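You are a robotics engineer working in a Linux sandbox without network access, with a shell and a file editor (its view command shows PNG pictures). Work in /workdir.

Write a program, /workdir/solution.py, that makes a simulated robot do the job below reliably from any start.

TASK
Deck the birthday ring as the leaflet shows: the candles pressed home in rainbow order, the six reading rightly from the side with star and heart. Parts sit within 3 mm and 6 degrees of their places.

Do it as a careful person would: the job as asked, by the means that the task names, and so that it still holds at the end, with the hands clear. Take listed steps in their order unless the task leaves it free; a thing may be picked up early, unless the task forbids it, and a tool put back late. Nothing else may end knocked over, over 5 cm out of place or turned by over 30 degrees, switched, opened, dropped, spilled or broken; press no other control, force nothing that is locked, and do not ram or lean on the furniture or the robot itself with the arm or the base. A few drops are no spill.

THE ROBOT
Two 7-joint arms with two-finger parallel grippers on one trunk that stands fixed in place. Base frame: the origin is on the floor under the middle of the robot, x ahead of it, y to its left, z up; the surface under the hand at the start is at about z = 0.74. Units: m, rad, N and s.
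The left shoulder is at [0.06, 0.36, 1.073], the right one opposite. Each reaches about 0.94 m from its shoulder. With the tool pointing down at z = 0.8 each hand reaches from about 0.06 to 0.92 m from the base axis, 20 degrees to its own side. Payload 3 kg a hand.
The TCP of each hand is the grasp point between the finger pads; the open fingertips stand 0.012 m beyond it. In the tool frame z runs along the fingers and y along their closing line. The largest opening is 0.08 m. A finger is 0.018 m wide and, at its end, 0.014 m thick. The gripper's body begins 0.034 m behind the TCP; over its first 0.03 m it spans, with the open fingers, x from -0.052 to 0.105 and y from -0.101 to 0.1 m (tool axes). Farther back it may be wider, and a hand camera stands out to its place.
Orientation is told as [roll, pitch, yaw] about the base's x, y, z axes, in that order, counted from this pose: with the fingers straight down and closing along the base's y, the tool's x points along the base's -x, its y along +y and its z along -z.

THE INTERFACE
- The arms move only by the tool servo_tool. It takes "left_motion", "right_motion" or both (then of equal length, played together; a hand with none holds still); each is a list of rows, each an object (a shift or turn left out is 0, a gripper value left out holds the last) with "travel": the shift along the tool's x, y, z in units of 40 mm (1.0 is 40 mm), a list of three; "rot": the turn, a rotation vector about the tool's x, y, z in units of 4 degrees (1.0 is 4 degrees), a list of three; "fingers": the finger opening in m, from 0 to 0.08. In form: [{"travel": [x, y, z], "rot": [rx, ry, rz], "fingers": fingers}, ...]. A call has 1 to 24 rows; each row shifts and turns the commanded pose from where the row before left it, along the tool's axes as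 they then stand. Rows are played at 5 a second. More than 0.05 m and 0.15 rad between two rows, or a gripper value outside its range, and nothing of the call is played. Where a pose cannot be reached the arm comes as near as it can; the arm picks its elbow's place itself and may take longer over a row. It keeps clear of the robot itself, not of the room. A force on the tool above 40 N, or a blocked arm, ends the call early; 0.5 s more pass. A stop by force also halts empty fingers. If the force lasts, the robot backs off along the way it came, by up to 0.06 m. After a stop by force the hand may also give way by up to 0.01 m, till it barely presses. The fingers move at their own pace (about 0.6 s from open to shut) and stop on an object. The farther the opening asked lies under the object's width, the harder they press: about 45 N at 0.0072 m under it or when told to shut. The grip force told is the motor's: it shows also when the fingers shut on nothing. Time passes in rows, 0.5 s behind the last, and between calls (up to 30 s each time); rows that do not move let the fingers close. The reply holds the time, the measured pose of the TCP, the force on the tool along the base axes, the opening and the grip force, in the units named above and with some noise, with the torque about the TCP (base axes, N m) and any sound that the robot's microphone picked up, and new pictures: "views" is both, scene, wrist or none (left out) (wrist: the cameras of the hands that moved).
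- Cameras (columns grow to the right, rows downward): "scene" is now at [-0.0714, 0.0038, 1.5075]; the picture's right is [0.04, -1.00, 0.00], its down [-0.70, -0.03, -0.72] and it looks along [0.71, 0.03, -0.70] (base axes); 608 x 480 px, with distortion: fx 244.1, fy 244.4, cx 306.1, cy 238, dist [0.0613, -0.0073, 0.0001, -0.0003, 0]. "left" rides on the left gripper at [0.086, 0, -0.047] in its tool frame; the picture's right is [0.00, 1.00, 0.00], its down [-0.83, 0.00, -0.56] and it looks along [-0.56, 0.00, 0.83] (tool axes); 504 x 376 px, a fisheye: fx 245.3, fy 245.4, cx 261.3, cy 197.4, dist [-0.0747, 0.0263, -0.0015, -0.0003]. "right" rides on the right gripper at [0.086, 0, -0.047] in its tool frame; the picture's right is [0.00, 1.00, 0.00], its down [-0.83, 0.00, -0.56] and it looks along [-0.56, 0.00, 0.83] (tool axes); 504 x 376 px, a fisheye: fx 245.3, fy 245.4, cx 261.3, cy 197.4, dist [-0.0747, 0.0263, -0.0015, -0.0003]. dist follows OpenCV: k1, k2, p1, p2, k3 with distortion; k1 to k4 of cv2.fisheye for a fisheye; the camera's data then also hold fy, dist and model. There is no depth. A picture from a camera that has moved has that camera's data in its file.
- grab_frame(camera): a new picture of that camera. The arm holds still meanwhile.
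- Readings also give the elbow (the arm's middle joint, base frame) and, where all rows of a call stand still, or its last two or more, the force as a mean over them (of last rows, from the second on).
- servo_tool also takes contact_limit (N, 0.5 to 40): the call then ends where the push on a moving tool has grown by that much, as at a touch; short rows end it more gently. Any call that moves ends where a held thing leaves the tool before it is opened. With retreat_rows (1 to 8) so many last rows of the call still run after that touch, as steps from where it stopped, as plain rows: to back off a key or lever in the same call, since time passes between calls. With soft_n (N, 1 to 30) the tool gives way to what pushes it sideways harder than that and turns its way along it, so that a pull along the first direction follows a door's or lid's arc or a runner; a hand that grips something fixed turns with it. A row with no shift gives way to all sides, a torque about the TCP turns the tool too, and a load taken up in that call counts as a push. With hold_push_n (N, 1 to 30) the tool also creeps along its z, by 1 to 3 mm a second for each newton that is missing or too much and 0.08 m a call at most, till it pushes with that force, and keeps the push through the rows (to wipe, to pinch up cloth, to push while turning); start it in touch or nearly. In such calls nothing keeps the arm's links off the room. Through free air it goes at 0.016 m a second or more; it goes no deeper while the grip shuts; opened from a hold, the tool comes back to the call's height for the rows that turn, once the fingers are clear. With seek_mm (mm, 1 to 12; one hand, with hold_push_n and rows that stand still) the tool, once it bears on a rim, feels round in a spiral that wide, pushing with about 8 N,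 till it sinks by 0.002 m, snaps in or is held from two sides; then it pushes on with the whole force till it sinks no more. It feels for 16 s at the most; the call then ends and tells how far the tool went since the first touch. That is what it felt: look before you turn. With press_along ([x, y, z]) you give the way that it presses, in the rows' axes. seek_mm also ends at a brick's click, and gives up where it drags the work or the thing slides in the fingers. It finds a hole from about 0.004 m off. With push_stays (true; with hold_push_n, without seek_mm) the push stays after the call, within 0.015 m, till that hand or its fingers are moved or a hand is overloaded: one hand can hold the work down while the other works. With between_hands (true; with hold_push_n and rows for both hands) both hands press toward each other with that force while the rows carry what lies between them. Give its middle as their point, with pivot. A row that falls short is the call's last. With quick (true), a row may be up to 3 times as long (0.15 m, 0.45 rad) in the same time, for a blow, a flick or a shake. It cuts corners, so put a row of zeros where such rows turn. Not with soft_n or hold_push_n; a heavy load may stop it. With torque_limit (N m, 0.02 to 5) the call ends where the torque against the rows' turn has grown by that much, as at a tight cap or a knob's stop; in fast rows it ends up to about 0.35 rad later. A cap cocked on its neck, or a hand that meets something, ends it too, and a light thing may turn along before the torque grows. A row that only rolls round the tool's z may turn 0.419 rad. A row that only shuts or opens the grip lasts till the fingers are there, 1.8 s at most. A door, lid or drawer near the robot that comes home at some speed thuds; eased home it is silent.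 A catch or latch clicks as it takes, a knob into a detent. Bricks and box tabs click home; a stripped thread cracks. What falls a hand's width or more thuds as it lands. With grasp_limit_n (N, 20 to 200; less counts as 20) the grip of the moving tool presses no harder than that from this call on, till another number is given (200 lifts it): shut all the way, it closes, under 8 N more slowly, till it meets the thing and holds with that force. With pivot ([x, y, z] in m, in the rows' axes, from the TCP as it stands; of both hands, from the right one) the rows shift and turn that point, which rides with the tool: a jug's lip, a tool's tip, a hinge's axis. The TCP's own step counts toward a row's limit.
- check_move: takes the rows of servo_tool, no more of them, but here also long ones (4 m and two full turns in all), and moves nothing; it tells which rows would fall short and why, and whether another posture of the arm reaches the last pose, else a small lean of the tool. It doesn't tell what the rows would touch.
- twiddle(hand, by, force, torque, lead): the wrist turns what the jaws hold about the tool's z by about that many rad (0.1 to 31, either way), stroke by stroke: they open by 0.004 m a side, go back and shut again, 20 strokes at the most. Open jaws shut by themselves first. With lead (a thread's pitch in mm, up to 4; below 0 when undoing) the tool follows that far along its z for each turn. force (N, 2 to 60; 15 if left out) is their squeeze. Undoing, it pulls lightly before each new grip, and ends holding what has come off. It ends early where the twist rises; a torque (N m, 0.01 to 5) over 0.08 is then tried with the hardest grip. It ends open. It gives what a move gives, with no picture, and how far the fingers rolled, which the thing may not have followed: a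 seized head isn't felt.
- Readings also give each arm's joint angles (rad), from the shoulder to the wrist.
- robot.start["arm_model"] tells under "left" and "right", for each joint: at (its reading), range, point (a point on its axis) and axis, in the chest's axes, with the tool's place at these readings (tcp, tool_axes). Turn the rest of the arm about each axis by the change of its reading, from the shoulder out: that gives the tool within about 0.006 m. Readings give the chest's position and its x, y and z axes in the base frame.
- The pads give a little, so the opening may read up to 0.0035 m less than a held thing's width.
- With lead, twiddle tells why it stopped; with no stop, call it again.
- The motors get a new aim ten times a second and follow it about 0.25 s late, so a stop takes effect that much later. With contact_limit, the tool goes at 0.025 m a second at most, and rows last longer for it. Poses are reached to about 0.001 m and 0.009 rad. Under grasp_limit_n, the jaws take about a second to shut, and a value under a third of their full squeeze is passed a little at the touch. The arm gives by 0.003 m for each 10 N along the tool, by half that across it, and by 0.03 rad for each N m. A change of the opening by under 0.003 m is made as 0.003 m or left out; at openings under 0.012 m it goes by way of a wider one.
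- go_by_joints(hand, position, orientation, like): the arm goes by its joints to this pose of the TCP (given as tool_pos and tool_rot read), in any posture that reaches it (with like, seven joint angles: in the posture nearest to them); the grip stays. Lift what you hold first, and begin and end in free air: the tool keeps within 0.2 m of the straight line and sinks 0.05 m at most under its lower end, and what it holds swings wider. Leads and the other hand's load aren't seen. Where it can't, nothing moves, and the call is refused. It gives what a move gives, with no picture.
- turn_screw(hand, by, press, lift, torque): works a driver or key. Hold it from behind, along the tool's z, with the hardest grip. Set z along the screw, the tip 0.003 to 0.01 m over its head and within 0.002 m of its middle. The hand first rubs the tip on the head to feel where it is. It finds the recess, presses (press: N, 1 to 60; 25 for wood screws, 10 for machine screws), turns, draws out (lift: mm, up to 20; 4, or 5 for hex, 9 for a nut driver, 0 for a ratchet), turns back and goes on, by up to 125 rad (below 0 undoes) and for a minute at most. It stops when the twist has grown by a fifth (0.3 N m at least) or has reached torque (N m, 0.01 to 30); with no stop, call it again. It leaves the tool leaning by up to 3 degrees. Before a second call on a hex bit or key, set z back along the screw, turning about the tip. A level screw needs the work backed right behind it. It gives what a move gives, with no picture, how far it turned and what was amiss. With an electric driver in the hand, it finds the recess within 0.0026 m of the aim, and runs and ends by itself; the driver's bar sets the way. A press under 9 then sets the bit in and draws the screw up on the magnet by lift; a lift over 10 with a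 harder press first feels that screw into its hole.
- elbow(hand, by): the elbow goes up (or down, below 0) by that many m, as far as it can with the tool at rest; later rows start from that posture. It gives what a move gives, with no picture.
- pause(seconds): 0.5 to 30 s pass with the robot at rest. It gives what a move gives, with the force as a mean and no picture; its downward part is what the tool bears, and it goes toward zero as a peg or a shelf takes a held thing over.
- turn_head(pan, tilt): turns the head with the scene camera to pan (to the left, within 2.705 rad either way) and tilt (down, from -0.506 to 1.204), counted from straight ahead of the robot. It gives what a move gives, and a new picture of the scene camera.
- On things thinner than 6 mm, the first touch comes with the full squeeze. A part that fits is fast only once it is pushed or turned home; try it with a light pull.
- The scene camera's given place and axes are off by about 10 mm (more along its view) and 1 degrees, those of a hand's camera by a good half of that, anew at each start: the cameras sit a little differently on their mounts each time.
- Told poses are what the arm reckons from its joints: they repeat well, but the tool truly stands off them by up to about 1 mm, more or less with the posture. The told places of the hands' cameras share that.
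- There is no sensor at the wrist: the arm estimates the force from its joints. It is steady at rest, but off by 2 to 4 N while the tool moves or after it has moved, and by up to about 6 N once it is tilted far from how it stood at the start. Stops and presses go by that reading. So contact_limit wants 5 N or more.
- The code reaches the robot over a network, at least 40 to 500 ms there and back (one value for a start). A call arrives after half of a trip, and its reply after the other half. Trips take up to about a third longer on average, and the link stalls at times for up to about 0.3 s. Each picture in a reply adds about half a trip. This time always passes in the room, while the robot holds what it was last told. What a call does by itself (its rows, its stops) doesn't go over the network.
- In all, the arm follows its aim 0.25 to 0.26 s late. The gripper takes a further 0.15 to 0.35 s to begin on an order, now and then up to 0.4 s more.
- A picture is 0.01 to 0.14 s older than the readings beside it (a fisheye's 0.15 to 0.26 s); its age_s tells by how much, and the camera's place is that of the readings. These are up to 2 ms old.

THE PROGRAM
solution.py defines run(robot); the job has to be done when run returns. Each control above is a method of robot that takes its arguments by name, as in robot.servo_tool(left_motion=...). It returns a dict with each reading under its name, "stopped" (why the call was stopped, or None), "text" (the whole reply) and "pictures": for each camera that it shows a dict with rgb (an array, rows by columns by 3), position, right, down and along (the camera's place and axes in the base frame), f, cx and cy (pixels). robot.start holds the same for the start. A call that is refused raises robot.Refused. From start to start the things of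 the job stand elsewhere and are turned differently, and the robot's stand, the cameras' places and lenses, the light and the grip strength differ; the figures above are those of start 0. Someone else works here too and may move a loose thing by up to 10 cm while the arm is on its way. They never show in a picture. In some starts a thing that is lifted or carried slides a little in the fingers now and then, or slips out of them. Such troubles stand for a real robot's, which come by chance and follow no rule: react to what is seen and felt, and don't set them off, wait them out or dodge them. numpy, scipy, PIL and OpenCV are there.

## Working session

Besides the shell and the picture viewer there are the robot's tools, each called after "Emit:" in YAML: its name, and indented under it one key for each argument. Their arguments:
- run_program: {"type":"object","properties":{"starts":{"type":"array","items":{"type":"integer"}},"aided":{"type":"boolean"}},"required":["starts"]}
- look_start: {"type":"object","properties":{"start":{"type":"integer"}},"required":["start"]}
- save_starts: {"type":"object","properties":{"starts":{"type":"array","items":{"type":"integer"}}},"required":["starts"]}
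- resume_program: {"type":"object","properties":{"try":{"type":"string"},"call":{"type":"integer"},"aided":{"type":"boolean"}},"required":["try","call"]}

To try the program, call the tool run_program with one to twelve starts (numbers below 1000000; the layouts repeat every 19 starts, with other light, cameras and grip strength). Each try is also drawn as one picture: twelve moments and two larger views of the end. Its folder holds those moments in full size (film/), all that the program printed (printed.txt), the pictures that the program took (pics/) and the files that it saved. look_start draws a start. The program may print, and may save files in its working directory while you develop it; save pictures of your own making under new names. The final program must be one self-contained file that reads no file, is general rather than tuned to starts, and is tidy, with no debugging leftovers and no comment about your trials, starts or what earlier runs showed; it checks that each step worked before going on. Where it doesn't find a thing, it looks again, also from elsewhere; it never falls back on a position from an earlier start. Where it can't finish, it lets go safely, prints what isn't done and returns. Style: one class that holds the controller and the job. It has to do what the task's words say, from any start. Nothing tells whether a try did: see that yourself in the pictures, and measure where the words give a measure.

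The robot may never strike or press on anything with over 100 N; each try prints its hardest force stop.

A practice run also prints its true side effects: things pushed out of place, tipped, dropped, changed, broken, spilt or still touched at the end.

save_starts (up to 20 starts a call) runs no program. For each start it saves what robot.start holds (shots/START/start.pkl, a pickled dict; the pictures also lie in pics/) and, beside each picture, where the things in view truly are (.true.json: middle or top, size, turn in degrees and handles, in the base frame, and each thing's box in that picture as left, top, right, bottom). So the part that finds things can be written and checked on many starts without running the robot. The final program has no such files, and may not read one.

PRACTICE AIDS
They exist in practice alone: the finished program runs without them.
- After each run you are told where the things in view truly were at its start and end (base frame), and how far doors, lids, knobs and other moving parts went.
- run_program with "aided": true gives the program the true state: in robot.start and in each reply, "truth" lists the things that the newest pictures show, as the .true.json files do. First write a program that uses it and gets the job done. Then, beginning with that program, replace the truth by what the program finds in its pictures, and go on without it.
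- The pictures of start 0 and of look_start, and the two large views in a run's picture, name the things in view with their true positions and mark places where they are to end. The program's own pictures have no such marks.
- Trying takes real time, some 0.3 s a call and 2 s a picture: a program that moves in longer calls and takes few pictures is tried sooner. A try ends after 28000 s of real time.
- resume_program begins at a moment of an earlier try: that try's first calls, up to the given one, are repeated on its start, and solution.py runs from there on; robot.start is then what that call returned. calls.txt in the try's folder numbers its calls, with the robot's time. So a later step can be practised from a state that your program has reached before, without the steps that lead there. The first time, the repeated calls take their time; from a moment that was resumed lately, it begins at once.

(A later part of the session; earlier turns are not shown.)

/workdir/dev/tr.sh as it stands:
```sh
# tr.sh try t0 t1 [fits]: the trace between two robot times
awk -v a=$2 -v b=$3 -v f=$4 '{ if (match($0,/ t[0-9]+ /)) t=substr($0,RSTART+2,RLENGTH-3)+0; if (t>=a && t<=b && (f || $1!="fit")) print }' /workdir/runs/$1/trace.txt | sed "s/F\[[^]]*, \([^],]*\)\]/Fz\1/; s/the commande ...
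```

```bash
cd /workdir && cat dev/p3_vision.py
```

```text
def make_view(picture, mount):
    """A picture with its camera, whose told pose is corrected by the twist `mount`."""
    told = pose_at(picture["position"])
    axes = np.array([picture["right"], picture["down"], picture["along"]]).T
    told[:3, :3] = Rotation.from_matrix(axes).as_matrix()
    rgb = np.asarray(picture["rgb"], np.float32)
    r, g, b = cv2.split(cv2.GaussianBlur(rgb, (0, 0), 0.7))
    chroma = np.array([r - b, (2 * g - r - b) / np.sqrt(3)]) / (r + g + b + 8)
    bins = np.round((np.clip(chroma, -0.8, 0.8) / 1.6 + 0.5) * (CHROMA_BINS - 1)).astype(int)
    view = SimpleNamespace(
        rgb=rgb, code=bins[0] * CHROMA_BINS + bins[1], maps={}, told=told, pose=told @ twist(mount),
        focal=np.array([picture["f"], picture["fy"]]), fisheye=picture["model"] == "fisheye",
        centre=np.array([picture["cx"], picture["cy"]]), dist=np.array(picture["dist"], float))
    rows, columns = np.indices(rgb.shape[:2])
    valid = np.zeros(rgb.shape[:2], bool)
    valid[3:-3, 3:-3] = True
    if view.fisheye:
        valid &= np.hypot(columns - view.centre[0], rows - view.centre[1]) < 0.94 * view.focal[0]
    fingers = (rows > 0.6 * len(rows)) * view.fisheye * likeness(view, "grey")
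    view.valid = valid.astype(np.float32)
    view.open = (view.valid * (1 - fingers)).astype(np.float32)
    return view


def likeness(view, material):
    if material not in view.maps:
        view.maps[material] = LIKELIHOOD[material][view.code]
    return view.maps[material]


def lens(view, t):
    """The lens's stretch at an angle (fisheye) or a tangent (else) off its axis."""
    terms = view.dist[:4] if view.fisheye else view.dist[:2]
    return 1 + sum(k * t ** (2 * i + 2) for i, k in enumerate(terms))


def project(view, points):
    local = (points - view.pose[:3, 3]) @ view.pose[:3, :3]
    off = np.hypot(local[..., 0], local[..., 1]) + 1e-9
    t = np.minimum(np.arctan2(off, local[..., 2]), 1.5 if view.fisheye else 1.15)
    t = t if view.fisheye else np.tan(t)
    return local[..., :2] * (t * lens(view, t) / off)[..., None] * view.focal + view.centre


def on_level(view, pixel, height):
    """Where a pixel's ray meets that height within the work area, or None."""
    x = (pixel - view.centre) / view.focal
    t = off = np.linalg.norm(x) + 1e-9
    for _ in range(10):
        t = off / lens(view, t)
    t = t if view.fisheye else np.arctan(t)
    ray = view.pose[:3, :3] @ np.r_[x / off * np.sin(t), np.cos(t)]
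    spot = view.pose[:3, 3] + ray * (height - view.pose[2, 3]) / min(ray[2], -1e-6)
    return spot if (WORK_AREA[0] < spot[:2]).all() and (spot[:2] < WORK_AREA[1]).all() else None


def sample(image, pixels):
    """Image values at a two-dimensional array of pixels; zero outside."""
    pixels = pixels.astype(np.float32)
    return cv2.remap(image, pixels[..., 0], pixels[..., 1], cv2.INTER_LINEAR)


def solve(residuals, x, slack, scale):
    """Robust least squares on pixel residuals, with x held near zero within `slack`."""
    for _ in range(6):
        r = residuals(x)
        jacobian = np.array([(residuals(x + 1e-5 * e) - r) / 1e-5 for e in np.eye(len(x))])
        weighted = jacobian / (scale ** 2 + r ** 2) / 4
        x = x - np.linalg.solve(weighted @ jacobian.T + np.diag(slack ** -2.0),
                                weighted @ r + x / slack ** 2)
    return x


def silhouette(view, shape, pose):
    """A shape's mask in a window of the picture, the window, and its pieces' outlines."""
    pixels = np.split(project(view, carry(pose, np.vstack(shape))).astype(np.float32),
                      np.cumsum([len(piece) for piece in shape])[:-1])
    low, high = np.vstack(pixels).min(0), np.vstack(pixels).max(0)
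    pad = 4 + 0.15 * (high - low).max()
    size = np.array(view.valid.shape[::-1])
    low = np.clip(low - pad, 0, size - 2).astype(int)
    high = np.clip(high + pad, low + 2, size).astype(int)
    mask = np.zeros(3 * (high - low)[::-1], np.uint8)
    hulls = [cv2.convexHull(p, returnPoints=False)[:, 0] for p in pixels]
    for p, hull in zip(pixels, hulls):
        cv2.fillConvexPoly(mask, np.round((p[hull] - low) * 3 + 1).astype(np.int32), 255)
    mask = cv2.resize(mask, tuple(high - low), interpolation=cv2.INTER_AREA) / np.float32(255)
    return mask, np.s_[low[1]:high[1], low[0]:high[0]], pixels, hulls


def overlap(views, name, shape, pose):
    """How well a part at that pose explains its colour in the views, from 0 to 1."""
    total, weight = 0.0, 0.15
    for view in views:
        mask, window, _, _ = silhouette(view, shape, pose)
        own = likeness(view, name)[window] * view.valid[window]
        other = view.open[window] * np.clip(1 - likeness(view, "painted")[window], 0, 1)
        hit, miss = (own * mask).sum(), (other * mask).sum()
        seen = (hit + miss) / (mask.sum() + 20)
        total += seen * hit / (own.sum() + miss + 1)
        weight += seen
    return total / weight


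def part_edges(view, shape, pose):
    """Points of a shape on its outline in a view, with the outline's outward normals."""
    mask, window, pixels, hulls = silhouette(view, shape, pose)
    points, normals = [], []
    for piece, p, hull in zip(shape, pixels, hulls):
        for a, b in zip(hull, np.roll(hull, -1)):
            step = p[b] - p[a]
            length = np.linalg.norm(step) + 1e-6
            count = int(min(length, 300) / 2.5) + 1
            points += [piece[a] + (piece[b] - piece[a]) * (i + 0.5) / count for i in range(count)]
            normals += [np.array([step[1], -step[0]]) / length] * count
    points, normals = np.array(points), np.array(normals)
    at = project(view, carry(pose, points))
    beyond = at + 2.0 * normals - [window[1].start, window[0].start]
    free = np.nonzero(sample(mask, beyond[None])[0] < 0.15)[0]
    free = free[np.unique(np.round(at[free] / 2), axis=0, return_index=True)[1]]
    return points[free], normals[free]


def ring_edges_in(view, pose):
    """The ring's edge points that stand out in a view, with their normals off the wood."""
    points, ways = carry(pose, RING_POINTS), RING_WAYS @ pose[:3, :3].T
    at = project(view, points)
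    along = project(view, points + 1e-4 * np.cross(pose[:3, 2], ways)) - at
    normals = along[:, ::-1] * [1, -1] / (np.linalg.norm(along, axis=1)[:, None] + 1e-12)
    normals *= np.sign(((project(view, points + 1e-4 * ways) - at) * normals).sum(1))[:, None]
    shown = ((view.pose[:3, 3] - points) * ways).sum(1) < 0
    shown |= ~RING_RIMS
    return RING_POINTS[shown], normals[shown]


def match_edges(view, name, shape, pose, reach):
    """Finds the edges of a part or the ring within `reach` pixels of where that pose puts them."""
    if name == "ring":
        points, normals = ring_edges_in(view, pose)
        own = likeness(view, "wood")
        signal = own * view.rgb[..., 2]
    else:
        points, normals = part_edges(view, shape, pose)
        signal = own = likeness(view, name)
    if len(points) == 0:
        return points, normals, normals, 0
    steps = np.arange(-reach - 3, reach + 3.1, 0.5)
    at = project(view, carry(pose, points))
    lines = at[:, None] + steps[:, None] * normals[:, None]
    slope = np.linalg.norm(gaussian_filter1d(sample(view.rgb, lines), 1.4, 1, order=1), axis=2)
    level, own = sample(signal, lines), sample(own * view.valid, lines)
    fall = 1 - level[:, 10:] / (level[:, :-10] + 1e-3)
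    gate = (own[:, :-10] > 0.5) & (fall > 0.25) & (sample(view.valid, lines)[:, 10:] > 0.9)
    before, middle, after = slope[:, 4:-6], slope[:, 5:-5], slope[:, 6:-4]
    strength = middle * gate * (middle >= before) * (middle > after)
    best = np.arange(len(points)), strength.argmax(1)
    found = strength[best] > 1.5
    bend = np.minimum(before[best] - 2 * middle[best] + after[best], -1e-6)
    offset = steps[5:-5][best[1]] + 0.25 * (before[best] - after[best]) / bend
    expected = sample(view.open, at[None])[0] > 0.5
    return points[found], (at + offset[:, None] * normals)[found], normals[found], expected.sum()


def edge_errors(view, pose, match):
    points, pixels, normals, _ = match
    return ((project(view, carry(pose, points)) - pixels) * normals).sum(1)


def refine(views, name, shape, pose, slack, prior=None, pivot=(0, 0, 0), reaches=(6, 3, 2)):
    """Fits a pose to edges, within `slack` of the prior; gives it with the share of edges met."""
    hinge, back = (pose if prior is None else prior) @ pose_at(pivot), pose_at(-np.array(pivot))
    start = pose @ pose_at(pivot)
    x = np.r_[(np.linalg.inv(hinge) @ start)[:3, 3], turn_between(hinge, start)]

    def errors(y):
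        return np.concatenate([edge_errors(view, hinge @ twist(y) @ back, match)
                               for view, match in zip(views, matches)])

    for reach in reaches:
        matches = [match_edges(view, name, shape, hinge @ twist(x) @ back, reach) for view in views]
        x = solve(errors, x, np.array(slack), reach / 4)
    met = (np.abs(errors(x)) < 1.0).sum() / (sum(match[3] for match in matches) + 20)
    return hinge @ twist(x) @ back, met


def level_map(view, image, height, xs, ys):
    x, y = np.meshgrid(xs, ys, indexing="ij")
    return sample(image, project(view, np.stack([x, y, np.full_like(x, height)], -1)))


def search_ring(view):
    """The ring's rough pose in one view: a wooden annulus, turned so that its places fit."""
    xs, ys = (np.arange(low, high, 0.004) for low, high in WORK_AREA.T)
    clear = view.open * (1 - likeness(view, "painted"))
    wood = level_map(view, clear * (2 * likeness(view, "wood") - 1), RING_TOP, xs, ys)
    radius = np.hypot(*np.mgrid[-38:39, -38:39]) * 0.004
    kernel = np.where((radius > RING_INNER) & (radius < RING_OUTER), 1.0, -0.8 * (radius < 0.15))
    score = np.minimum(cv2.filter2D(wood, -1, kernel),
                       2.5 * cv2.filter2D(wood, -1, np.maximum(kernel, 0)))
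    i, j = np.unravel_index(score.argmax(), score.shape)
    pose, _ = refine([view], "ring", None, pose_at([xs[i], ys[j], RING_TOP]),
                     [0.01, 0.01, 0.02, 0.01, 0.01, 1e-4], reaches=(24, 12, 5))
    turns = [pose @ pose_at(yaw=yaw) for yaw in np.radians(np.arange(0, 40, 2.0))]
    pose = max(turns, key=lambda turned: places_met(view, turned))
    turns = [pose @ pose_at(yaw=yaw) for yaw in np.radians(np.arange(0, 360, 40))]
    return max(turns, key=lambda turned: places_met(view, turned))


def places_met(view, pose):
    """How many edge points of the ring's sockets and slots are found where that pose puts them."""
    match = match_edges(view, "ring", None, pose, 2)
    inside = np.abs(np.hypot(match[0][:, 0], match[0][:, 1]) - RING_PLACES) < 0.02
    return np.exp(-edge_errors(view, pose, match)[inside] ** 2 / 4).sum()


def fit_mount(views, poses):
    """The camera's mounting twist and the ring's pose, from the ring as fitted in each view."""
    matches = [match_edges(view, "ring", None, pose, 2) for view, pose in zip(views, poses)]
    flat = pose_at([*np.median([p[:2, 3] for p in poses], 0), RING_TOP], yaw_of(poses[0]))

    def errors(x):
        for view in views:
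            view.pose = view.told @ twist(x[:6])
        return [edge_errors(view, flat @ twist(x[6:]), m) for view, m in zip(views, matches)]

    x = np.zeros(12)
    slack = np.array([0.01, 0.01, 0.02, 0.03, 0.03, 0.03, 0.1, 0.1, 1e-4, 1e-4, 1e-4, 1.0])
    for scale in (10, 2, 0.7):
        x = solve(lambda y: np.concatenate(errors(y)), x, slack, scale)
    return x[:6], flat @ twist(x[6:]), [np.median(np.abs(e)) for e in errors(x)]


def without(view, parts):
    """The view with the pixels left out that these parts account for."""
    valid = view.valid.copy()
    for name, pose in parts.items():
        mask, window, _, _ = silhouette(view, shape_of(name, pose), pose)
        valid[window] *= cv2.dilate(mask, np.ones((9, 9))) < 0.1
    return SimpleNamespace(**{**vars(view), "valid": valid, "open": view.open * valid})


def colour_spots(views, name):
    """Up to three points over the table at which the views agree on a part's colour, best first."""
    xs, ys = (np.arange(low, high, 0.005) for low, high in WORK_AREA.T)
    zs = TABLE + np.arange(0.005, 0.09, 0.015)
    shown, refuted = np.array([
        [[level_map(view, image, z, xs, ys) for z in zs]
         for image in (view.valid * likeness(view, name), view.open * (1 - likeness(view, "painted")))]
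        for view in views]).swapaxes(0, 1)
    hull = shown.mean(0) ** 2 * np.clip(1 - refuted, 0, 1).prod(0)
    z, x, y = np.meshgrid(zs, xs, ys, indexing="ij")
    spots = []
    for _ in range(3):
        peak = cv2.GaussianBlur(hull.sum(0), (0, 0), 4).argmax()
        near = hull * (np.hypot(x - x.flat[peak], y - y.flat[peak]) < 0.07)
        if near.sum() > 8:
            spots.append(np.array([np.average(axis, weights=near) for axis in (x, y, z)]))
        hull = hull - near
    return spots


def crowd_of(spots):
    """The middle of the thickest crowd among the spots."""
    apart = np.linalg.norm(np.array(spots)[:, None] - spots, axis=2)
    return np.mean(spots, 0, where=apart[np.minimum(apart, 0.13).sum(1).argmin(), :, None] < 0.13)


def climb(views, name, shape, guesses, freedoms, count):
    """The best few guesses, each shifted and turned until it best explains the part's colour."""
    extra = np.diag([1, 1, 1, 30, 30, 30])[freedoms]
    moves = np.vstack([np.c_[circle(1, 6), np.zeros((6, 3))], extra, -extra])
    scored = sorted(((overlap(views, name, shape, p), p) for p in guesses), key=lambda s: -s[0])
    tops = []
    for score, pose in scored[:count]:
        for step in (0.008, 0.004, 0.002, 0.001):
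            for _ in range(6):
                centre = carry(pose, middle_of(name))
                trials = [shifted(twist(step * move) @ shifted(pose, -centre), centre) for move in moves]
                scores = [overlap(views, name, shape, trial) for trial in trials]
                if max(scores) <= score:
                    break
                score, pose = max(scores), trials[np.argmax(scores)]
        tops.append((score, pose))
    return [pose for _, pose in sorted(tops, key=lambda top: -top[0])]


def sighting(views, name, shape, pose, met):
    """A fitted pose, with how well it explains the views; zero where it does so too poorly."""
    covered = overlap(views, name, shape, pose)
    return SimpleNamespace(pose=pose, score=(met + covered) * (met > 0.35 and covered > 0.45))


def search_standing(views, name, postures):
    """The best sighting of a part that stands in a hole, in one of the postures, at any blob."""
    shape, middle = SEATED_SHAPES[name], middle_of(name) + [0, 0, 0.008 * (name in CANDLES)]
    guesses, spots = list(postures[:1]), []
    for view in views:
        _, _, stats, centres = cv2.connectedComponentsWithStats(
            (likeness(view, name) * view.valid > 0.5).astype(np.uint8))
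        for blob in 1 + np.argsort(-stats[1:, cv2.CC_STAT_AREA])[:5]:
            spot = on_level(view, centres[blob], carry(postures[0], middle)[2])
            if (stats[blob, cv2.CC_STAT_AREA] > 15 and spot is not None
                    and all(np.linalg.norm(spot - other) > 0.008 for other in spots)):
                spots.append(spot)
                guesses += [shifted(p, spot - carry(p, middle)) for p in postures]
    pose = climb(views, name, shape, guesses, [5] * (len(postures) > 1), 4)[0]
    spin = 0.1 if name in FIGURES else 1e-4
    upright, leaning = (refine(views, name, shape, pose, [0.01, 0.01, 0.0006, lean, lean, spin],
                               pivot=(0, 0, 0.01), reaches=(8, 5, 3, 2)) for lean in (0.005, 0.05))
    return sighting(views, name, shape, *(leaning if leaning[1] > upright[1] + 0.12 else upright))


def search_loose(views, name, spot):
    """The best sighting of a part that rests near a spot in any way at all.

    A part looks much the same with another end or lobe as its foot, so each of those is tried.
    """
    shape, hub = FREE_SHAPES[name], pose_at(middle_of(name))
    turns = Rotation.random(400 if name in CANDLES else 2000, random_state=0).as_rotvec()
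    guesses = [twist([*spot, *turn]) @ np.linalg.inv(hub) for turn in turns]
    poses = climb(views, name, shape, guesses, [2, 3, 4, 5], 8)[:3]
    ends = {"star": 5, "heart": 3}.get(name, 2)
    turned = [poses[0] @ hub @ twist([0, 0, 0, 0, 2 * np.pi * i / ends, 0]) @ np.linalg.inv(hub)
              for i in range(1, ends)]
    poses += climb(views, name, shape, turned, [2, 3, 4, 5], ends)
    return max((fit_loose(views, name, pose) for pose in poses),
               key=lambda seen: seen.score + end_shows(views, name, seen.pose))


def end_shows(views, name, pose):
    """How well the views show a candle's pale wick, or a figure's wooden tab, at that pose."""
    heights = (0.097, 0.102) if name in CANDLES else (0.004, 0.012)
    points = carry(pose, np.outer(np.linspace(*heights, 4), [0, 0, 1]))
    return np.mean([sample(view.rgb.min(2) / 255 if name in CANDLES else 0.3 * likeness(view, "wood"),
                           project(view, points[None])) for view in views])


def fit_loose(views, name, pose):
    """Fits a part near a pose: flat on the table, ring or a stand, unless the views say otherwise."""
    shape, middle = FREE_SHAPES[name], middle_of(name)
    slack = np.array([0.005, 0.005, 0.005, 0.1, 0.1, 0.1 if name in FIGURES else 1e-4])
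    pose, met = refine(views, name, shape, pose, slack, pivot=middle)
    if name in CANDLES:
        pose = pose @ pose_at(yaw=np.arctan2(-pose[2, 1], -pose[2, 0]))  # makes its y axis level
    free = sighting(views, name, shape, pose, met)
    spot = carry(pose, middle)
    spot[2] = TABLE if spot[2] - half_thickness(name) < TABLE + 0.013 else RING_TOP + 0.001
    flat = nearest(lying_poses(name, spot, np.arctan2(pose[1, 2], pose[0, 2])), pose)
    upward = np.abs(flat[2, :3]) > 0.5
    slack *= np.where(np.r_[upward, ~upward], 0.02, 1)
    flat = sighting(views, name, shape, *refine(views, name, shape, flat, slack, pivot=middle))
    margin = 0.25 if np.linalg.norm(turn_between(flat.pose, free.pose)) < 0.2 else 0.1
    return flat if flat.score > free.score - margin else free


def fit_held(view, name, tool, held, give, slides=(0,)):
    """A held part's pose in the tool's frame, after one of these slides, and its share of edges met.

    A figure between flat pads shows only its edge, from which little but its place across is sure.
    """
    grip, shape = np.linalg.inv(held), FREE_SHAPES[name]
    along = 1e-5 if name in FIGURES and not by_edges(name, grip) else 1
    slack = [along * give, give, along * give / 3, 0.006, along * 0.006, 1e-4]
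    fits = []
    for slide in slides:
        pose, met = refine([view], name, shape, shifted(tool @ held, [0, 0, -slide]), slack,
                           pivot=grip[:3, 3], reaches=(4, 2) if give < 0.001 else (8, 5, 3, 2))
        fits.append((met + overlap([view], name, shape, pose) + 0.08 * (abs(slide) < 1e-4), met, pose))
    _, met, pose = max(fits, key=lambda fit: fit[0])
    return np.linalg.inv(tool) @ pose, met


def stands_upright(view, name, pose):
    """Whether a view along a figure's edge shows it standing straight, near that pose."""
    pose, met = refine([view], name, SEATED_SHAPES[name], pose_at(pose[:3, 3], yaw_of(pose)),
                       [0.002, 0.002, 0.0006, 0.05, 0.005, 0.01], pivot=(0, 0, 0.01),
                       reaches=(12, 8, 5, 3, 2))
    return met > 0.35 and lean_of(pose) < np.radians(2)


def bare_spots(view):
    """The roomiest spots of bare cloth in front of the robot: to its right, ahead, to its left."""
    xs, ys = np.arange(0.1, 0.9, 0.01), np.arange(-0.7, 0.7, 0.01)
    bare = level_map(view, likeness(view, "cloth") * view.valid, TABLE, xs, ys) > 0.5
    room = 0.01 * cv2.distanceTransform(bare.astype(np.uint8), cv2.DIST_L2, 5)
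    x, y = np.meshgrid(xs, ys, indexing="ij")
    spots = []
    for side in (-0.25, 0.0, 0.25):
        best = np.argmax(np.minimum(room, 0.15) - 0.3 * np.hypot(x - 0.5, y - side))
        if room.flat[best] > 0.08:
            spots.append(np.array([x.flat[best], y.flat[best], TABLE]))
    return spots


def leaflet_face(across, up):
    """Points of the leaflet's face in its own frame: mid lower edge, x away from the reader."""
    _, depth, height = LEAFLET
    share = np.asarray(up) / np.hypot(depth, height)
    return np.stack(np.broadcast_arrays(depth * share, across, TABLE + height * share), -1)


def leaflet_scores(view, guesses, margin):
    """For rows of x, y and yaw: how well pale paper ends at the leaflet's outline there."""
    half, slant = LEAFLET[0], np.hypot(*LEAFLET[1:])
    t = np.linspace(0.05, 0.95, 10)
    across, up, flat = (2 * t - 1) * half, t * slant, np.ones_like(t)
    points = np.stack([leaflet_face(np.r_[across, across, flat * (half - m), flat * (m - half)],
                                    np.r_[flat * m, flat * (slant - m), up, up])
                       for m in (margin, -margin)]).reshape(-1, 3)
    x, y, yaw = guesses.T[..., None]
    cos, sin = np.cos(yaw), np.sin(yaw)
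    pixels = project(view, np.stack(np.broadcast_arrays(
        x + cos * points[:, 0] - sin * points[:, 1], y + sin * points[:, 0] + cos * points[:, 1],
        points[:, 2]), -1))
    paper = view.rgb.min(2) * np.clip(1 - likeness(view, "wood") - likeness(view, "painted"), 0, 1)
    inside, outside = np.split(sample(paper, pixels), 2, axis=1)
    seen = np.minimum(*np.split(sample(view.open, pixels), 2, axis=1))
    return (seen * np.clip((inside - outside) / (inside + outside + 40), -0.2, 0.2)).mean(1) / 0.2


def fit_leaflet(views, pose):
    """The leaflet's pose near a rough one, narrowed down by its outline in the views."""
    guesses = np.array([[*pose[:2, 3], yaw_of(pose)]])
    for step, margin in ((0.015, 0.014), (0.006, 0.008), (0.002, 0.004)):
        around = np.mgrid[-2:3, -2:3, -2:3].reshape(3, -1).T * [step, step, 3 * step]
        guesses = (guesses[:, None] + around).reshape(-1, 3)
        scores = sum(leaflet_scores(view, guesses, margin) for view in views)
        guesses = guesses[np.argsort(-scores, kind="stable")[:3]]
    return pose_at([*guesses[0, :2], 0], guesses[0, 2])


def search_leaflet(view):
    guesses = np.mgrid[0.5:1.15:0.02, -0.5:0.51:0.02, -0.8:0.81:0.1].reshape(3, -1).T
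    scores = np.concatenate([leaflet_scores(view, some, 0.014) for some in np.array_split(guesses, 8)])
    x, y, yaw = guesses[scores.argmax()]
    return fit_leaflet([view], pose_at([x, y, 0], yaw))
```

```bash
cd /workdir && ls runs | tail -15; python3 dev/summ.py '031*' | cut -c1-200 | head -80
```

```text
029_start2055
029_start2075
029_start2077
030_start11
030_start13
030_start17
030_start18
030_start3
030_start9
031_start0
031_start10
031_start17
031_start3
031_start5
031_start6
031_start0 six:l0INJB! six:l1 gre:r1* yel:l0INJB! yel:l1* ora:l1* blu:r1* red:l1* pur:r1* hea:l0INJB! hea:l1 sta:l0INJB! sta:l14>NoneB! sta:l0>None! sta:l0>None! sta:l0>None! sta:l1>NoneB! sta:l10>Non
031_start3 six:r0INJB! six:l2 gre:r1* yel:r1* blu:r1* ora:r1* pur:r1* red:r1* hea:l0INJB! hea:l1>NoneBDROPTHUD! hea:l14>NoneB! NOPLAN:heart sta:l0DROPINJB! NOPLAN:heart sta:l0DROPB! NOPLAN:heart sta:l
031_start5 six:l0INJB! six:l1>NoneB! six:r3(slid4) gre:r1* yel:r1* blu:l1* ora:r1* pur:l1* red:r1* hea:l1 sta:l0INJTHUDB! sta:l1>NoneB! sta:l1>NoneB! sta:l1
031_start6 six:r0INJB! six:l1>NoneB! six:r1 gre:r0INJB! gre:r1>NoneB! gre:l0! gre:l0! gre:l0! gre:l0! gre:l0! gre:l0! yel:r1* blu:r0INJB! blu:l1* ora:r1* pur:r1* red:r1* hea:r0INJB! hea:r1>NoneB! hea:
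031_start10 six:l0INJB! six:l1>NoneB! six:r1 gre:r1* yel:r1* blu:r1* ora:r1* pur:r1* red:r1* hea:l1 sta:l0INJB! sta:l1>NoneB! sta:l8>NoneB! sta:l1 ?orange ?orange
031_start17 six:l0INJB! six:l1>NoneB! six:l1 gre:r1* ?yellow yel:r1* blu:r1* ora:r1* pur:r1* red:r0INJB! red:r1* hea:l1 sta:l0INJB! NOPLAN:star
```

```bash
cd /workdir && grep -n "TRANSFER\|INJECT" runs/031_start6/trace.txt | head -20; n=$(grep -n "TRANSFER green" runs/031_start6/trace.txt | sed -n 2p | cut -d: -f1); sed -n "$n,$((n+110))p" runs/031_start6/trace.txt | grep -v " fit " | cut -c1-260
```

```text
80:TRANSFER six plan(right six 0.3 <-7.0 0.0 78.0 y180.0 l5.0>)
96:  INJECT six
160:TRANSFER six plan(left None 9.2 <-0.5 -10.4 41.9 y-90.0 l80.0>)
213:TRANSFER six plan(right six 6.1 <0.0 -12.7 45.0 y-90.0 l45.0>)
304:TRANSFER green plan(right green 0.1 <0.0 0.0 72.0 y165.0 l0.0>)
322:  INJECT green
395:TRANSFER green plan(right None 8.8 <-7.4 -0.0 48.4 y-180.0 l75.0>)
453:TRANSFER green plan(left green 5.2 <-10.2 -0.0 72.0 y-180.0 l50.0>)
503:TRANSFER green plan(left green 5.1 <-10.2 -0.0 52.0 y-180.0 l45.0>)
553:TRANSFER green plan(left green 6.2 <-10.2 -0.0 72.0 y180.0 l50.0>)
605:TRANSFER green plan(left green 6.1 <-10.2 -0.0 52.0 y-180.0 l45.0>)
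655:TRANSFER green plan(left green 7.2 <-10.2 -0.0 72.0 y180.0 l50.0>)
705:TRANSFER green plan(left green 7.1 <-10.2 -0.0 52.0 y180.0 l45.0>)
754:TRANSFER yellow plan(right yellow 0.1 <0.0 0.0 72.0 y165.0 l0.0>)
841:TRANSFER blue plan(right blue 0.2 <0.0 0.0 72.0 y165.0 l0.0>)
855:  INJECT blue
928:TRANSFER blue plan(left blue 6.3 <-10.2 -0.0 72.0 y-180.0 l45.0>)
1014:TRANSFER orange plan(right orange 0.1 <0.0 0.0 72.0 y165.0 l0.0>)
1100:TRANSFER purple plan(right purple 0.3 <0.0 0.0 72.0 y165.0 l0.0>)
1184:TRANSFER red plan(right red 0.2 <0.0 0.0 72.0 y180.0 l0.0>)
TRANSFER green plan(right None 8.8 <-7.4 -0.0 48.4 y-180.0 l75.0>)
 PICK green plan(right None 8.8 <-7.4 -0.0 48.4 y-180.0 l75.0>)
  ~36 r <625.5 -451.2 878.1 y-61.9 l10.8> F[-0.3, -0.6, 0.2] w0.0319 t346   
  ~1 r <625.4 -451.2 877.7 y-61.9 l10.8> F[0.2, -0.5, -0.4] w0.0319 t348 pic40  
  note green  1.66 <602.8 -410.5 784.1 y118.5 l64.1> axis [0.43, -0.79, -0.437]
  ~22 r <625.8 -451.1 770.1 y-61.5 l10.8> F[-0.7, -0.4, -0.4] w0.0319 t353 {'contact_limit': 8}  
  ~3 r <625.7 -451.2 770.0 y-61.5 l10.8> F[-0.5, -0.3, -0.4] w0.0141 t355 {'grasp_limit_n': 200}  
  ~13 r <625.4 -451.1 960.0 y-61.4 l10.8> F[-0.7, 0.8, -0.2] w0.0141 t358   
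 pick green -> True
 SET_DOWN green <412.5 -167.5 747.5 y-135.0 l90.0> 0.032
  ~20 r <378.8 -202.6 795.9 y-135.1 l15.5> F[-0.5, 0.2, 0.2] w0.0141 t363   
  LOWER 
   ~2 r <378.8 -202.5 776.4 y-135.2 l14.6> F[0.5, -0.8, -0.6] w0.0141 t365   
   ~10 r <378.8 -202.1 758.9 y-135.2 l14.6> F[-0.2, 0.5, -0.1] w0.0141 t368 {'contact_limit': 8}  
  lower  -> True
  ~3 r <378.7 -202.1 759.0 y-135.2 l14.6> F[-0.2, 0.4, -0.1] w0.0323 t369   
  ~8 r <378.7 -202.1 877.7 y-135.1 l14.6> F[0.8, 1.3, -1.0] w0.0323 t372   
 set_down green -> None
transfer green -> False
FIND [green] [[0.413, -0.167, 0.747],[0.379, -0.202, 0.878]]
 ~14 r <374.1 -158.9 960.2 y168.7 l0.1> F[-0.4, 0.9, -0.7] w0.0802 t375   
 ~1 r <374.0 -158.9 960.3 y168.7 l0.1> F[-0.5, -0.2, -0.7] w0.0802 t376 pic41  
 ~12 r <397.9 -205.2 959.8 y-111.1 l0.2> F[-0.2, 0.2, -0.6] w0.0802 t380   
 ~1 r <397.9 -205.1 959.9 y-111.4 l0.1> F[-0.1, 0.0, -0.7] w0.0802 t381 pic42  
 note yellow  1.19 <503.4 -341.6 750.0 y-0.0 l0.1> axis 
 ~7 r <378.1 -191.3 959.7 y-84.8 l11.6> F[-0.4, -0.4, -0.3] w0.0802 t384   
 ~1 r <378.1 -191.1 959.8 y-84.9 l11.5> F[-0.1, 0.0, -0.4] w0.0802 t385 pic43  
 ~16 r <303.0 -235.9 960.9 y-131.5 l9.9> F[-0.9, -0.4, -1.3] w0.0802 t388   ['right hand out of reach, approached as far as the arm can: row 12 (row 12: joint 2, 4 at its end (1 is at the shoulder)']
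 ~5 r <303.0 -235.9 961.9 y-132.0 l9.8> F[-0.3, -0.8, -1.5] w0.0802 t390   ['right hand out of reach, approached as far as the arm can: row 1 (row 1: joint 2, 4 at its end (1 is at the shoulder)']
 ~5 r <303.0 -235.9 961.9 y-132.5 l9.8> F[-0.8, -0.7, -1.8] w0.0802 t391   ['right hand out of reach, approached as far as the arm can: row 1 (row 1: joint 2, 4 at its end (1 is at the shoulder)']
 ~5 r <302.9 -235.9 962.9 y-133.1 l10.2> F[-0.8, -1.6, -1.6] w0.0802 t392   ['right hand out of reach, approached as far as the arm can: row 1 (row 1: joint 2, 4 at its end (1 is at the shoulder)']
 ~5 r <302.9 -235.9 962.9 y-133.6 l10.2> F[-0.2, -1.8, -1.5] w0.0802 t393   ['right hand out of reach, approached as far as the arm can: row 1 (row 1: joint 2, 4 at its end (1 is at the shoulder)']
 ~1 r <302.9 -235.9 962.9 y-133.6 l10.2> F[-0.1, -1.8, -1.5] w0.0802 t394 pic44  
 ~17 r <387.6 -207.1 959.8 y137.8 l11.6> F[-0.2, 0.6, -0.2] w0.0802 t398   
 ~1 r <387.7 -207.3 959.6 y137.9 l11.6> F[-0.7, 0.3, 0.0] w0.0802 t399 pic45  
 note green loose 1.79 <412.3 -167.7 747.5 y-134.8 l90.0> axis [-0.704, -0.71, 0.0]
find  -> True
plan green -> plan(left green 5.2 <-10.2 -0.0 72.0 y-180.0 l50.0>)
plan yellow -> plan(right yellow 0.1 <0.0 0.0 72.0 y165.0 l0.0>)
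TRANSFER green plan(left green 5.2 <-10.2 -0.0 72.0 y-180.0 l50.0>)
 PICK green plan(left green 5.2 <-10.2 -0.0 72.0 y-180.0 l50.0>)
  ~11 r <357.6 -560.2 1059.7 y162.8 l0.2> F[0.6, 0.5, -0.6] w0.0802 t412   
  ~31 l <362.5 -15.5 985.4 y84.8 l29.6> F[3.3, 1.8, 3.1] w0.0315 t420   ['left hand out of reach, approached as far as the arm can: row 1 (row 1: the arm would meet the other arm']
  ~23 l <362.2 -16.9 984.5 y84.8 l29.6> F[2.5, 2.1, 2.6] w0.0315 t420   ['left hand out of reach, approached as far as the arm can: row 1 (row 1: the arm would meet the other arm']
  ~23 l <362.1 -16.9 984.7 y84.8 l29.6> F[2.5, 1.9, 2.7] w0.0315 t422   ['left hand out of reach, approached as far as the arm can: row 1 (row 1: the arm would meet the other arm']
  ~23 l <362.1 -16.9 984.7 y84.8 l29.6> F[2.7, 2.2, 2.7] w0.0315 t423   ['left hand out of reach, approached as far as the arm can: row 1 (row 1: the arm would meet the other arm']
  ~23 l <362.1 -16.9 984.7 y84.8 l29.6> F[2.6, 2.0, 2.8] w0.0315 t424   ['left hand out of reach, approached as far as the arm can: row 1 (row 1: the arm would meet the other arm']
  ~3 l <362.1 -16.9 984.7 y84.8 l29.6> F[2.4, 2.3, 2.6] w0.0315 t425   
  ~1 l <362.1 -16.9 984.7 y84.8 l29.6> F[2.6, 2.3, 2.6] w0.0315 t426   
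 pick green -> False
transfer green -> False
FIND [green] [[0.412, -0.168, 0.747],[0.362, -0.017, 0.985]]
 ~21 l <363.3 559.5 1060.7 y-163.1 l0.3> F[-0.4, -0.1, -0.1] w0.0794 t431   
 ~11 r <373.5 -160.2 961.6 y168.5 l0.1> F[-0.6, 0.3, 0.2] w0.0802 t435   
 ~1 r <373.0 -159.3 961.5 y168.4 l0.1> F[0.0, 0.1, 0.2] w0.0802 t437 pic46  
 ~12 r <397.7 -205.1 959.9 y-111.1 l0.3> F[-1.1, 0.3, 0.0] w0.0802 t440   
 ~1 r <397.7 -205.1 960.0 y-111.3 l0.2> F[-1.0, 0.2, -0.1] w0.0802 t441 pic47  
 note yellow  1.20 <502.7 -341.0 750.0 y-0.0 l0.1> axis 
 ~6 r <378.8 -191.0 960.3 y-84.8 l11.7> F[0.4, 0.4, -0.6] w0.0802 t444   
 ~1 r <378.8 -190.8 960.3 y-84.9 l11.6> F[0.0, 0.5, -0.7] w0.0802 t445 pic48  
 ~15 r <303.0 -235.9 960.3 y-131.4 l10.0> F[0.5, 0.3, 0.4] w0.0802 t448   ['right hand out of reach, approached as far as the arm can: row 11 (row 11: joint 2, 4 at its end (1 is at the shoulder)']
 ~5 r <303.1 -236.1 961.2 y-131.9 l10.0> F[-0.1, -0.1, -0.2] w0.0802 t449   ['right hand out of reach, approached as far as the arm can: row 1 (row 1: joint 2, 4 at its end (1 is at the shoulder)']
 ~5 r <303.1 -236.0 961.2 y-132.3 l10.0> F[-0.7, 0.1, 0.1] w0.0802 t450   ['right hand out of reach, approached as far as the arm can: row 1 (row 1: joint 2, 4 at its end (1 is at the shoulder)']
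 ~5 r <303.6 -236.0 961.8 y-132.8 l10.0> F[-0.3, -0.2, -0.6] w0.0802 t451   ['right hand out of reach, approached as far as the arm can: row 1 (row 1: joint 2, 4 at its end (1 is at the shoulder)']
 ~5 r <303.5 -236.5 962.8 y-133.4 l10.4> F[-0.4, 0.0, -0.1] w0.0802 t452   ['right hand out of reach, approached as far as the arm can: row 1 (row 1: joint 2, 4 at its end (1 is at the shoulder)']
 ~1 r <303.5 -236.4 962.8 y-133.4 l10.4> F[-0.4, -0.1, 0.0] w0.0802 t453 pic49  
 ~17 r <387.8 -208.1 959.1 y137.5 l11.5> F[-1.1, -0.7, -0.5] w0.0802 t458   
 ~1 r <387.3 -207.6 959.1 y137.6 l11.4> F[-1.8, 0.1, 0.2] w0.0802 t459 pic50  
 note green loose 1.79 <412.4 -167.8 747.5 y-134.8 l90.0> axis [-0.705, -0.709, 0.0]
find  -> True
plan green -> plan(left green 5.1 <-10.2 -0.0 52.0 y-180.0 l45.0>)
plan yellow -> plan(right yellow 0.1 <0.0 0.0 72.0 y165.0 l0.0>)
TRANSFER green plan(left green 5.1 <-10.2 -0.0 52.0 y-180.0 l45.0>)
 PICK green plan(left green 5.1 <-10.2 -0.0 52.0 y-180.0 l45.0>)
  ~11 r <360.7 -560.4 1059.0 y162.7 l0.4> F[-1.6, 0.6, 0.2] w0.0802 t473   
```

```bash
cd /workdir && grep -h "out of reach" runs/0[23]*/trace.txt | sed 's/.*(row [0-9]*: //' | cut -c1-60 | sort | uniq -c | sort -rn; grep -l "meet the other" runs/0*/trace.txt; grep -h "out of reach" runs/0[23]*/trace.txt | grep -v "meet the other" | cut -c1-60 | awk '{print $2,$3,$4,$5,$6,$7}' | sort | uniq | awk 'NR%4==0' | head -40; cat dev/plantest.py; cat dev/falltest.py
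```

```text
    111 joint 2, 4 at its end (1 is at the shoulder)']
     93 joint 1 at its end (1 is at the shoulder)']
     44 joint 4 at its end (1 is at the shoulder)']
     31 the arm would meet the other arm']
     20 the arm would meet the robot's body"]
      4 joint 1, 2 at its end (1 is at the shoulder)']
      1 joint 6 at its end (1 is at the shoulder)']
runs/031_start6/trace.txt
l <256.8 140.0 961.3 y121.7 l14.6>
l <261.1 142.5 961.5 y122.5 l14.9>
l <262.0 141.8 960.5 y122.6 l15.1>
l <262.0 142.0 960.0 y122.7 l15.3>
l <262.3 141.1 959.9 y123.2 l15.3>
l <280.6 147.3 959.6 y129.8 l17.3>
l <299.1 173.9 959.7 y134.3 l16.3>
l <300.0 173.8 959.1 y133.6 l16.3>
l <310.3 187.8 961.3 y139.0 l16.9>
l <320.0 253.6 961.9 y141.9 l11.7>
l <347.7 297.3 960.2 y155.8 l14.4>
l <348.1 296.8 960.2 y155.7 l14.5>
l <348.2 297.1 960.1 y155.8 l14.3>
l <348.2 297.8 960.3 y155.8 l14.6>
l <348.4 297.2 960.3 y155.9 l14.6>
l <348.8 296.7 959.6 y155.8 l14.5>
l <348.9 297.4 959.9 y155.6 l14.6>
l <356.7 267.7 960.8 y160.3 l18.6>
l <356.8 268.0 960.0 y158.7 l17.9>
l <542.8 -91.9 857.0 y-179.0 l2.4>
l <542.9 -92.3 857.1 y-178.5 l2.3>
l <543.4 -91.5 856.8 y178.7 l2.3>
l <543.5 -91.5 856.8 y179.9 l2.3>
l <543.6 -91.8 857.0 y-179.7 l2.0>
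l <543.7 -91.6 856.9 y179.8 l2.6>
l <544.1 -90.7 856.9 y176.2 l2.2>
l <544.2 -90.8 856.9 y176.7 l2.3>
l <544.5 -90.3 856.9 y176.2 l2.3>
l <544.9 -90.0 856.9 y175.4 l1.9>
l <545.0 -89.8 856.8 y174.9 l1.6>
l <545.3 -87.7 902.4 y173.0 l1.2>
l <545.4 -88.7 901.4 y172.9 l1.3>
l <545.6 -88.5 880.6 y173.5 l1.7>
l <546.4 -87.3 904.0 y172.5 l1.2>
l <548.5 -84.8 926.0 y172.1 l0.9>
l <550.8 -82.8 949.3 y171.7 l0.8>
l <555.8 -79.1 954.9 y171.2 l0.3>
l <788.5 428.2 824.5 y86.3 l44.8>
l <789.7 421.2 885.0 y-96.9 l44.5>
l <790.0 421.5 893.9 y-97.3 l44.1>
exec(open('/workdir/dev/lib.py').read())
W=pickle.load(open('dev/worlds.pkl','rb'))
for f in sorted(glob.glob('runs/01[0-9]_*/log.pkl')+glob.glob('runs/0[2-9][0-9]_*/log.pkl')) if 'u' in sys.argv else []:
    i=int(f.split('start')[1].split('/')[0])%19
    try: W[i]=(W[i][0],pickle.load(open(f,'rb'))[12]['leaflet'],W[i][2])
    except Exception: pass
for i in range(19):
    b=layout(i)
    if 'leaflet' in b:
        y=np.radians(b['leaflet']['yaw']+90); c=b['leaflet']['centre']; W[i]=(W[i][0],pose_at([c[0]-.0975*np.cos(y),c[1]-.0975*np.sin(y),0],y),W[i][2])
pickle.dump(W,open('dev/worlds.pkl','wb'))
for i,(ring,l,parts) in W.items():
    d=RingDecker(SimpleNamespace(start={})); d.ring,d.leaflet,d.parts=ring,l,dict(parts); o=f'{i}'; t0=time.time(); skip=set()
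    d.stands=[stand_balls([parts[n] for n in g],s) for g,s in STANDS.items()]
    for names in STEPS:
        for _ in range(5):
            plans={n:d.plan(n) for n in names if not d.is_home(n) and n not in skip}
            if not plans: break
            n=max(plans,key=lambda p:round(min(plans[p].cost,99)/RELAY_COST)); p=plans[n]
            if p.cost==np.inf: o+=f' {n} NONE'; skip.add(n); continue
            tool=p.goal@p.grip; d.seats[n]=np.linalg.inv(ring)@p.goal; d.set_ring(ring)
            o+=f" {n[:3]}{'>'+p.place if p.place!=n else ''} {p.hand[0]}{-np.degrees(np.arcsin(tool[2,0])):.0f}"+(f"(c{p.cost:.1f} s{arm_state(p.hand,tool)[0]:.3f})" if p.cost>2.5 else '')
    print(o.replace('-0',''),round(time.time()-t0,1))
"""Plans for random fallen parts beside the stands, at the stage of the job when they are due."""
exec(open('/workdir/dev/lib.py').read())
import collections
W=pickle.load(open('dev/worlds.pkl','rb')); rng=np.random.default_rng(int(sys.argv[2])); res=collections.Counter(); order=sum(STEPS,()); T=time.time()
for k in range(int(sys.argv[1])):
    i=k%19; ring,l,parts=W[i]; name=order[rng.integers(9)] if rng.random()<.6 else FIGURES[rng.integers(3)]
    d=RingDecker(SimpleNamespace(start={})); d.ring,d.leaflet,d.parts,d.origins=ring,l,dict(parts),dict(parts)
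    d.stands=[stand_balls([parts[n] for n in g],s) for g,s in STANDS.items()]
    d.bare_spots=[np.array([min(.5,x-.19),y,TABLE]) for x,y in ((parts['red'][0,3],-.26),(ring[0,3]-.07,.05),(parts['six'][0,3],.25))]
    for n in order[:order.index(name)]: d.seats[n]=place_of(n)
    d.set_ring(ring); sc=d.scene(name,0)
    while True:
        a=rng.uniform(0,6.28); r=rng.uniform(.05,.2); p=lying_poses(name,np.array([*(parts[name][:2,3]+r*np.array([np.cos(a),np.sin(a)])),TABLE]),rng.uniform(0,6.28))[rng.integers(2)*(name in FIGURES)]
        B=np.vstack([part_balls(name,p)[:,:3],p[:3,3]])
        if (np.linalg.norm(B[:,None,:2]-sc.balls[sc.balls[:,2]<.78][:,:2],axis=2)-sc.balls[sc.balls[:,2]<.78][:,3]).min()>.006: break
    d.parts[name]=p; o=f'{i} {name} {np.round(carry(p,middle_of(name))[:2],2)} r{r:.2f}'; t=time.time()
    for _ in range(4):
        q=d.plan(name)
        if q.cost==np.inf:
            d2=dict(d.parts)
            can=len(picks_of(name,d.parts[name],sc,np.inf))>0
            o+=' NONE'+(' (pickable)' if can else ''); break
        o+=' >%s:%s(%.1f)'%(q.hand[0],q.place or ('rest' if fallen(q.goal) else 'hole'),q.cost); d.parts[name]=q.goal; o+='s'*int(skew_of(q.grip)>.1)
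        if q.place==name: break
    ok='NONE' not in o; res[('fig' if name in FIGURES else 'can',ok)]+=1
    if not ok or '-v' in sys.argv: print(o,'%.0fs'%(time.time()-t),flush=True)
print(res,time.time()-T)
```

```bash
cd /workdir && n=$(grep -n "TRANSFER star" runs/031_start0/trace.txt | sed -n 2p | cut -d: -f1); sed -n "$n,$((n+75))p" runs/031_start0/trace.txt | grep -v " fit " | sed "s/F\[[^]]*, \([^],]*\)\]/Fz\1/; s/the commanded pose is now the measured one//" | cut -c1-170
```

```text
TRANSFER star plan(left None 8.9 <-0.0 12.7 52.0 y90.0 l45.0>)
 PICK star plan(left None 8.9 <-0.0 12.7 52.0 y90.0 l45.0>)
  ~20 l <610.6 341.1 880.0 y172.2 l45.1> Fz0.8 w0.0756 t577   
  ~1 l <610.7 340.5 879.5 y172.2 l45.0> Fz0.5 w0.0756 t578 pic87  
  note star  1.70 <558.9 347.1 744.0 y82.4 l90.0> axis [0.991, -0.133, -0.0]
  ~25 l <611.2 340.4 756.2 y172.3 l45.1> Fz-0.2 w0.0756 t584 {'contact_limit': 8}  
  ~3 l <611.2 340.4 756.3 y172.3 l45.0> Fz-0.2 w0.0496 t587 {'grasp_limit_n': 20}  
  ~1 l <611.2 340.4 756.3 y172.3 l45.0> Fz-0.2 w0.0496 t588 pic88  
  ~14 l <610.5 340.7 960.0 y172.2 l45.0> Fz-3.3 w0.0496 t591   
  ~1 l <610.5 340.8 960.1 y172.2 l45.0> Fz-3.2 w0.0496 t592 pic89  
  held <28.6 1.3 45.5 y90.2 l45.0> moved 0.0002014
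 pick star -> True
 SET_DOWN star <790.1 412.7 750.9 y-3.9 l0.1> 0.076
  ~29 l <789.9 423.6 844.4 y86.6 l45.2> Fz-0.3 w0.0496 t600   
  LOWER 
   ~3 l <790.3 424.5 823.5 y86.2 l44.9> Fz0.4 w0.0496 t601   
   ~1 l <790.2 425.1 824.7 y86.2 l44.8> Fz0.0 w0.0496 t602   
   ~1 l <789.4 424.0 824.0 y86.6 l45.4> Fz0.0 w0.0496 t603   
   ~1 l <790.2 425.6 824.0 y86.7 l44.9> Fz0.5 w0.0496 t604   
   ~10 l <790.3 425.3 819.2 y86.7 l44.8> Fz-0.5 w0.0496 t605 {'contact_limit': 8} stopped in row 6 (left hand): the force on the tool changed by as much as was asked; the
   ~1 l <790.3 424.2 824.5 y86.7 l44.8> Fz-1.3 w0.0496 t606   
   ~10 l <790.1 424.9 818.9 y86.6 l45.0> Fz0.1 w0.0492 t608 {'contact_limit': 8} stopped in row 6 (left hand): the force on the tool changed by as much as was asked; the 
   ~1 l <789.8 424.0 824.5 y86.6 l45.0> Fz-0.8 w0.0492 t609   
   ~1 l <789.8 426.2 824.7 y86.5 l45.1> Fz-1.2 w0.0492 t610   
   ~10 l <789.7 426.6 818.5 y86.6 l45.1> Fz0.2 w0.0492 t612 {'contact_limit': 8} stopped in row 6 (left hand): the force on the tool changed by as much as was asked; the 
   ~1 l <789.7 424.8 823.9 y85.6 l45.0> Fz-1.5 w0.0492 t612   
   ~1 l <790.0 423.2 824.5 y86.6 l45.1> Fz-1.7 w0.0492 t613   
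   ~10 l <790.4 423.0 818.7 y86.6 l45.1> Fz-0.6 w0.0492 t615 {'contact_limit': 8} stopped in row 7 (left hand): the force on the tool changed by as much as was asked; the
   ~1 l <790.3 424.4 824.3 y86.6 l45.1> Fz-0.3 w0.0492 t616   
   ~1 l <788.3 425.4 824.2 y86.6 l45.1> Fz-2.0 w0.0492 t617   
   ~1 l <788.0 424.5 824.4 y86.6 l45.1> Fz-2.2 w0.0492 t618   
   ~1 l <789.4 424.4 824.4 y86.2 l44.7> Fz-1.3 w0.0492 t618   
   ~1 l <789.2 425.4 824.5 y86.8 l44.9> Fz0.0 w0.0492 t619   
   ~10 l <789.3 425.1 818.4 y86.7 l45.0> Fz-1.4 w0.0492 t621 {'contact_limit': 8} stopped in row 7 (left hand): the force on the tool changed by as much as was asked; the
   ~1 l <789.3 423.8 824.7 y86.7 l45.0> Fz-1.6 w0.0492 t622   
   ~1 l <790.4 424.7 823.4 y86.3 l45.0> Fz-0.9 w0.0492 t623   
   ~1 l <790.4 424.6 823.4 y86.2 l45.0> Fz-0.8 w0.0492 t624   
   ~1 l <791.3 425.1 824.6 y86.3 l45.0> Fz-0.5 w0.0492 t624   
   ~10 l <790.4 423.8 818.0 y86.7 l45.0> Fz-0.1 w0.0492 t627 {'contact_limit': 8} stopped in row 7 (left hand): the force on the tool changed by as much as was asked; the
   ~1 l <790.4 425.3 824.0 y86.2 l45.0> Fz0.2 w0.0492 t627   
   ~1 l <789.3 426.9 825.1 y86.2 l45.0> Fz-1.1 w0.0492 t628   
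   ~1 l <789.2 427.1 824.2 y86.7 l45.0> Fz-0.5 w0.0492 t629   
   ~1 l <789.1 427.2 824.2 y86.7 l45.0> Fz-0.5 w0.0492 t630   ['left hand out of reach, approached as far as the arm can: row 1 (row 1: joint 1, 2 at its end (1 is at the
   ~1 l <789.6 427.0 824.4 y86.3 l44.9> Fz-1.4 w0.0492 t632   
   ~10 l <789.1 427.1 817.5 y86.3 l44.9> Fz-0.7 w0.0492 t634 {'contact_limit': 8} stopped in row 8 (left hand): the force on the tool changed by as much as was asked; the
   ~1 l <790.3 424.1 824.4 y86.3 l44.9> Fz-1.6 w0.0492 t634   
   ~1 l <790.0 421.6 824.0 y86.7 l45.5> Fz-1.0 w0.0492 t635   
   ~10 l <789.9 422.0 817.0 y86.7 l45.4> Fz-1.7 w0.0492 t638 {'contact_limit': 8} stopped in row 7 (left hand): the force on the tool changed by as much as was asked; the
   ~1 l <789.7 424.2 823.8 y86.3 l44.9> Fz-0.8 w0.0492 t638   
   ~1 l <788.7 426.4 825.2 y86.3 l44.9> Fz-0.9 w0.0492 t639   
   ~1 l <788.6 427.0 824.2 y86.3 l44.9> Fz-2.1 w0.0492 t640   
   ~10 l <788.4 427.3 816.7 y86.3 l44.9> Fz0.5 w0.0492 t642 {'contact_limit': 8} stopped in row 7 (left hand): the force on the tool changed by as much as was asked; the 
   ~1 l <789.8 425.2 824.6 y86.3 l44.9> Fz-1.7 w0.0492 t643   
   ~1 l <791.2 422.2 824.5 y87.3 l45.0> Fz-1.5 w0.0492 t644   
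```

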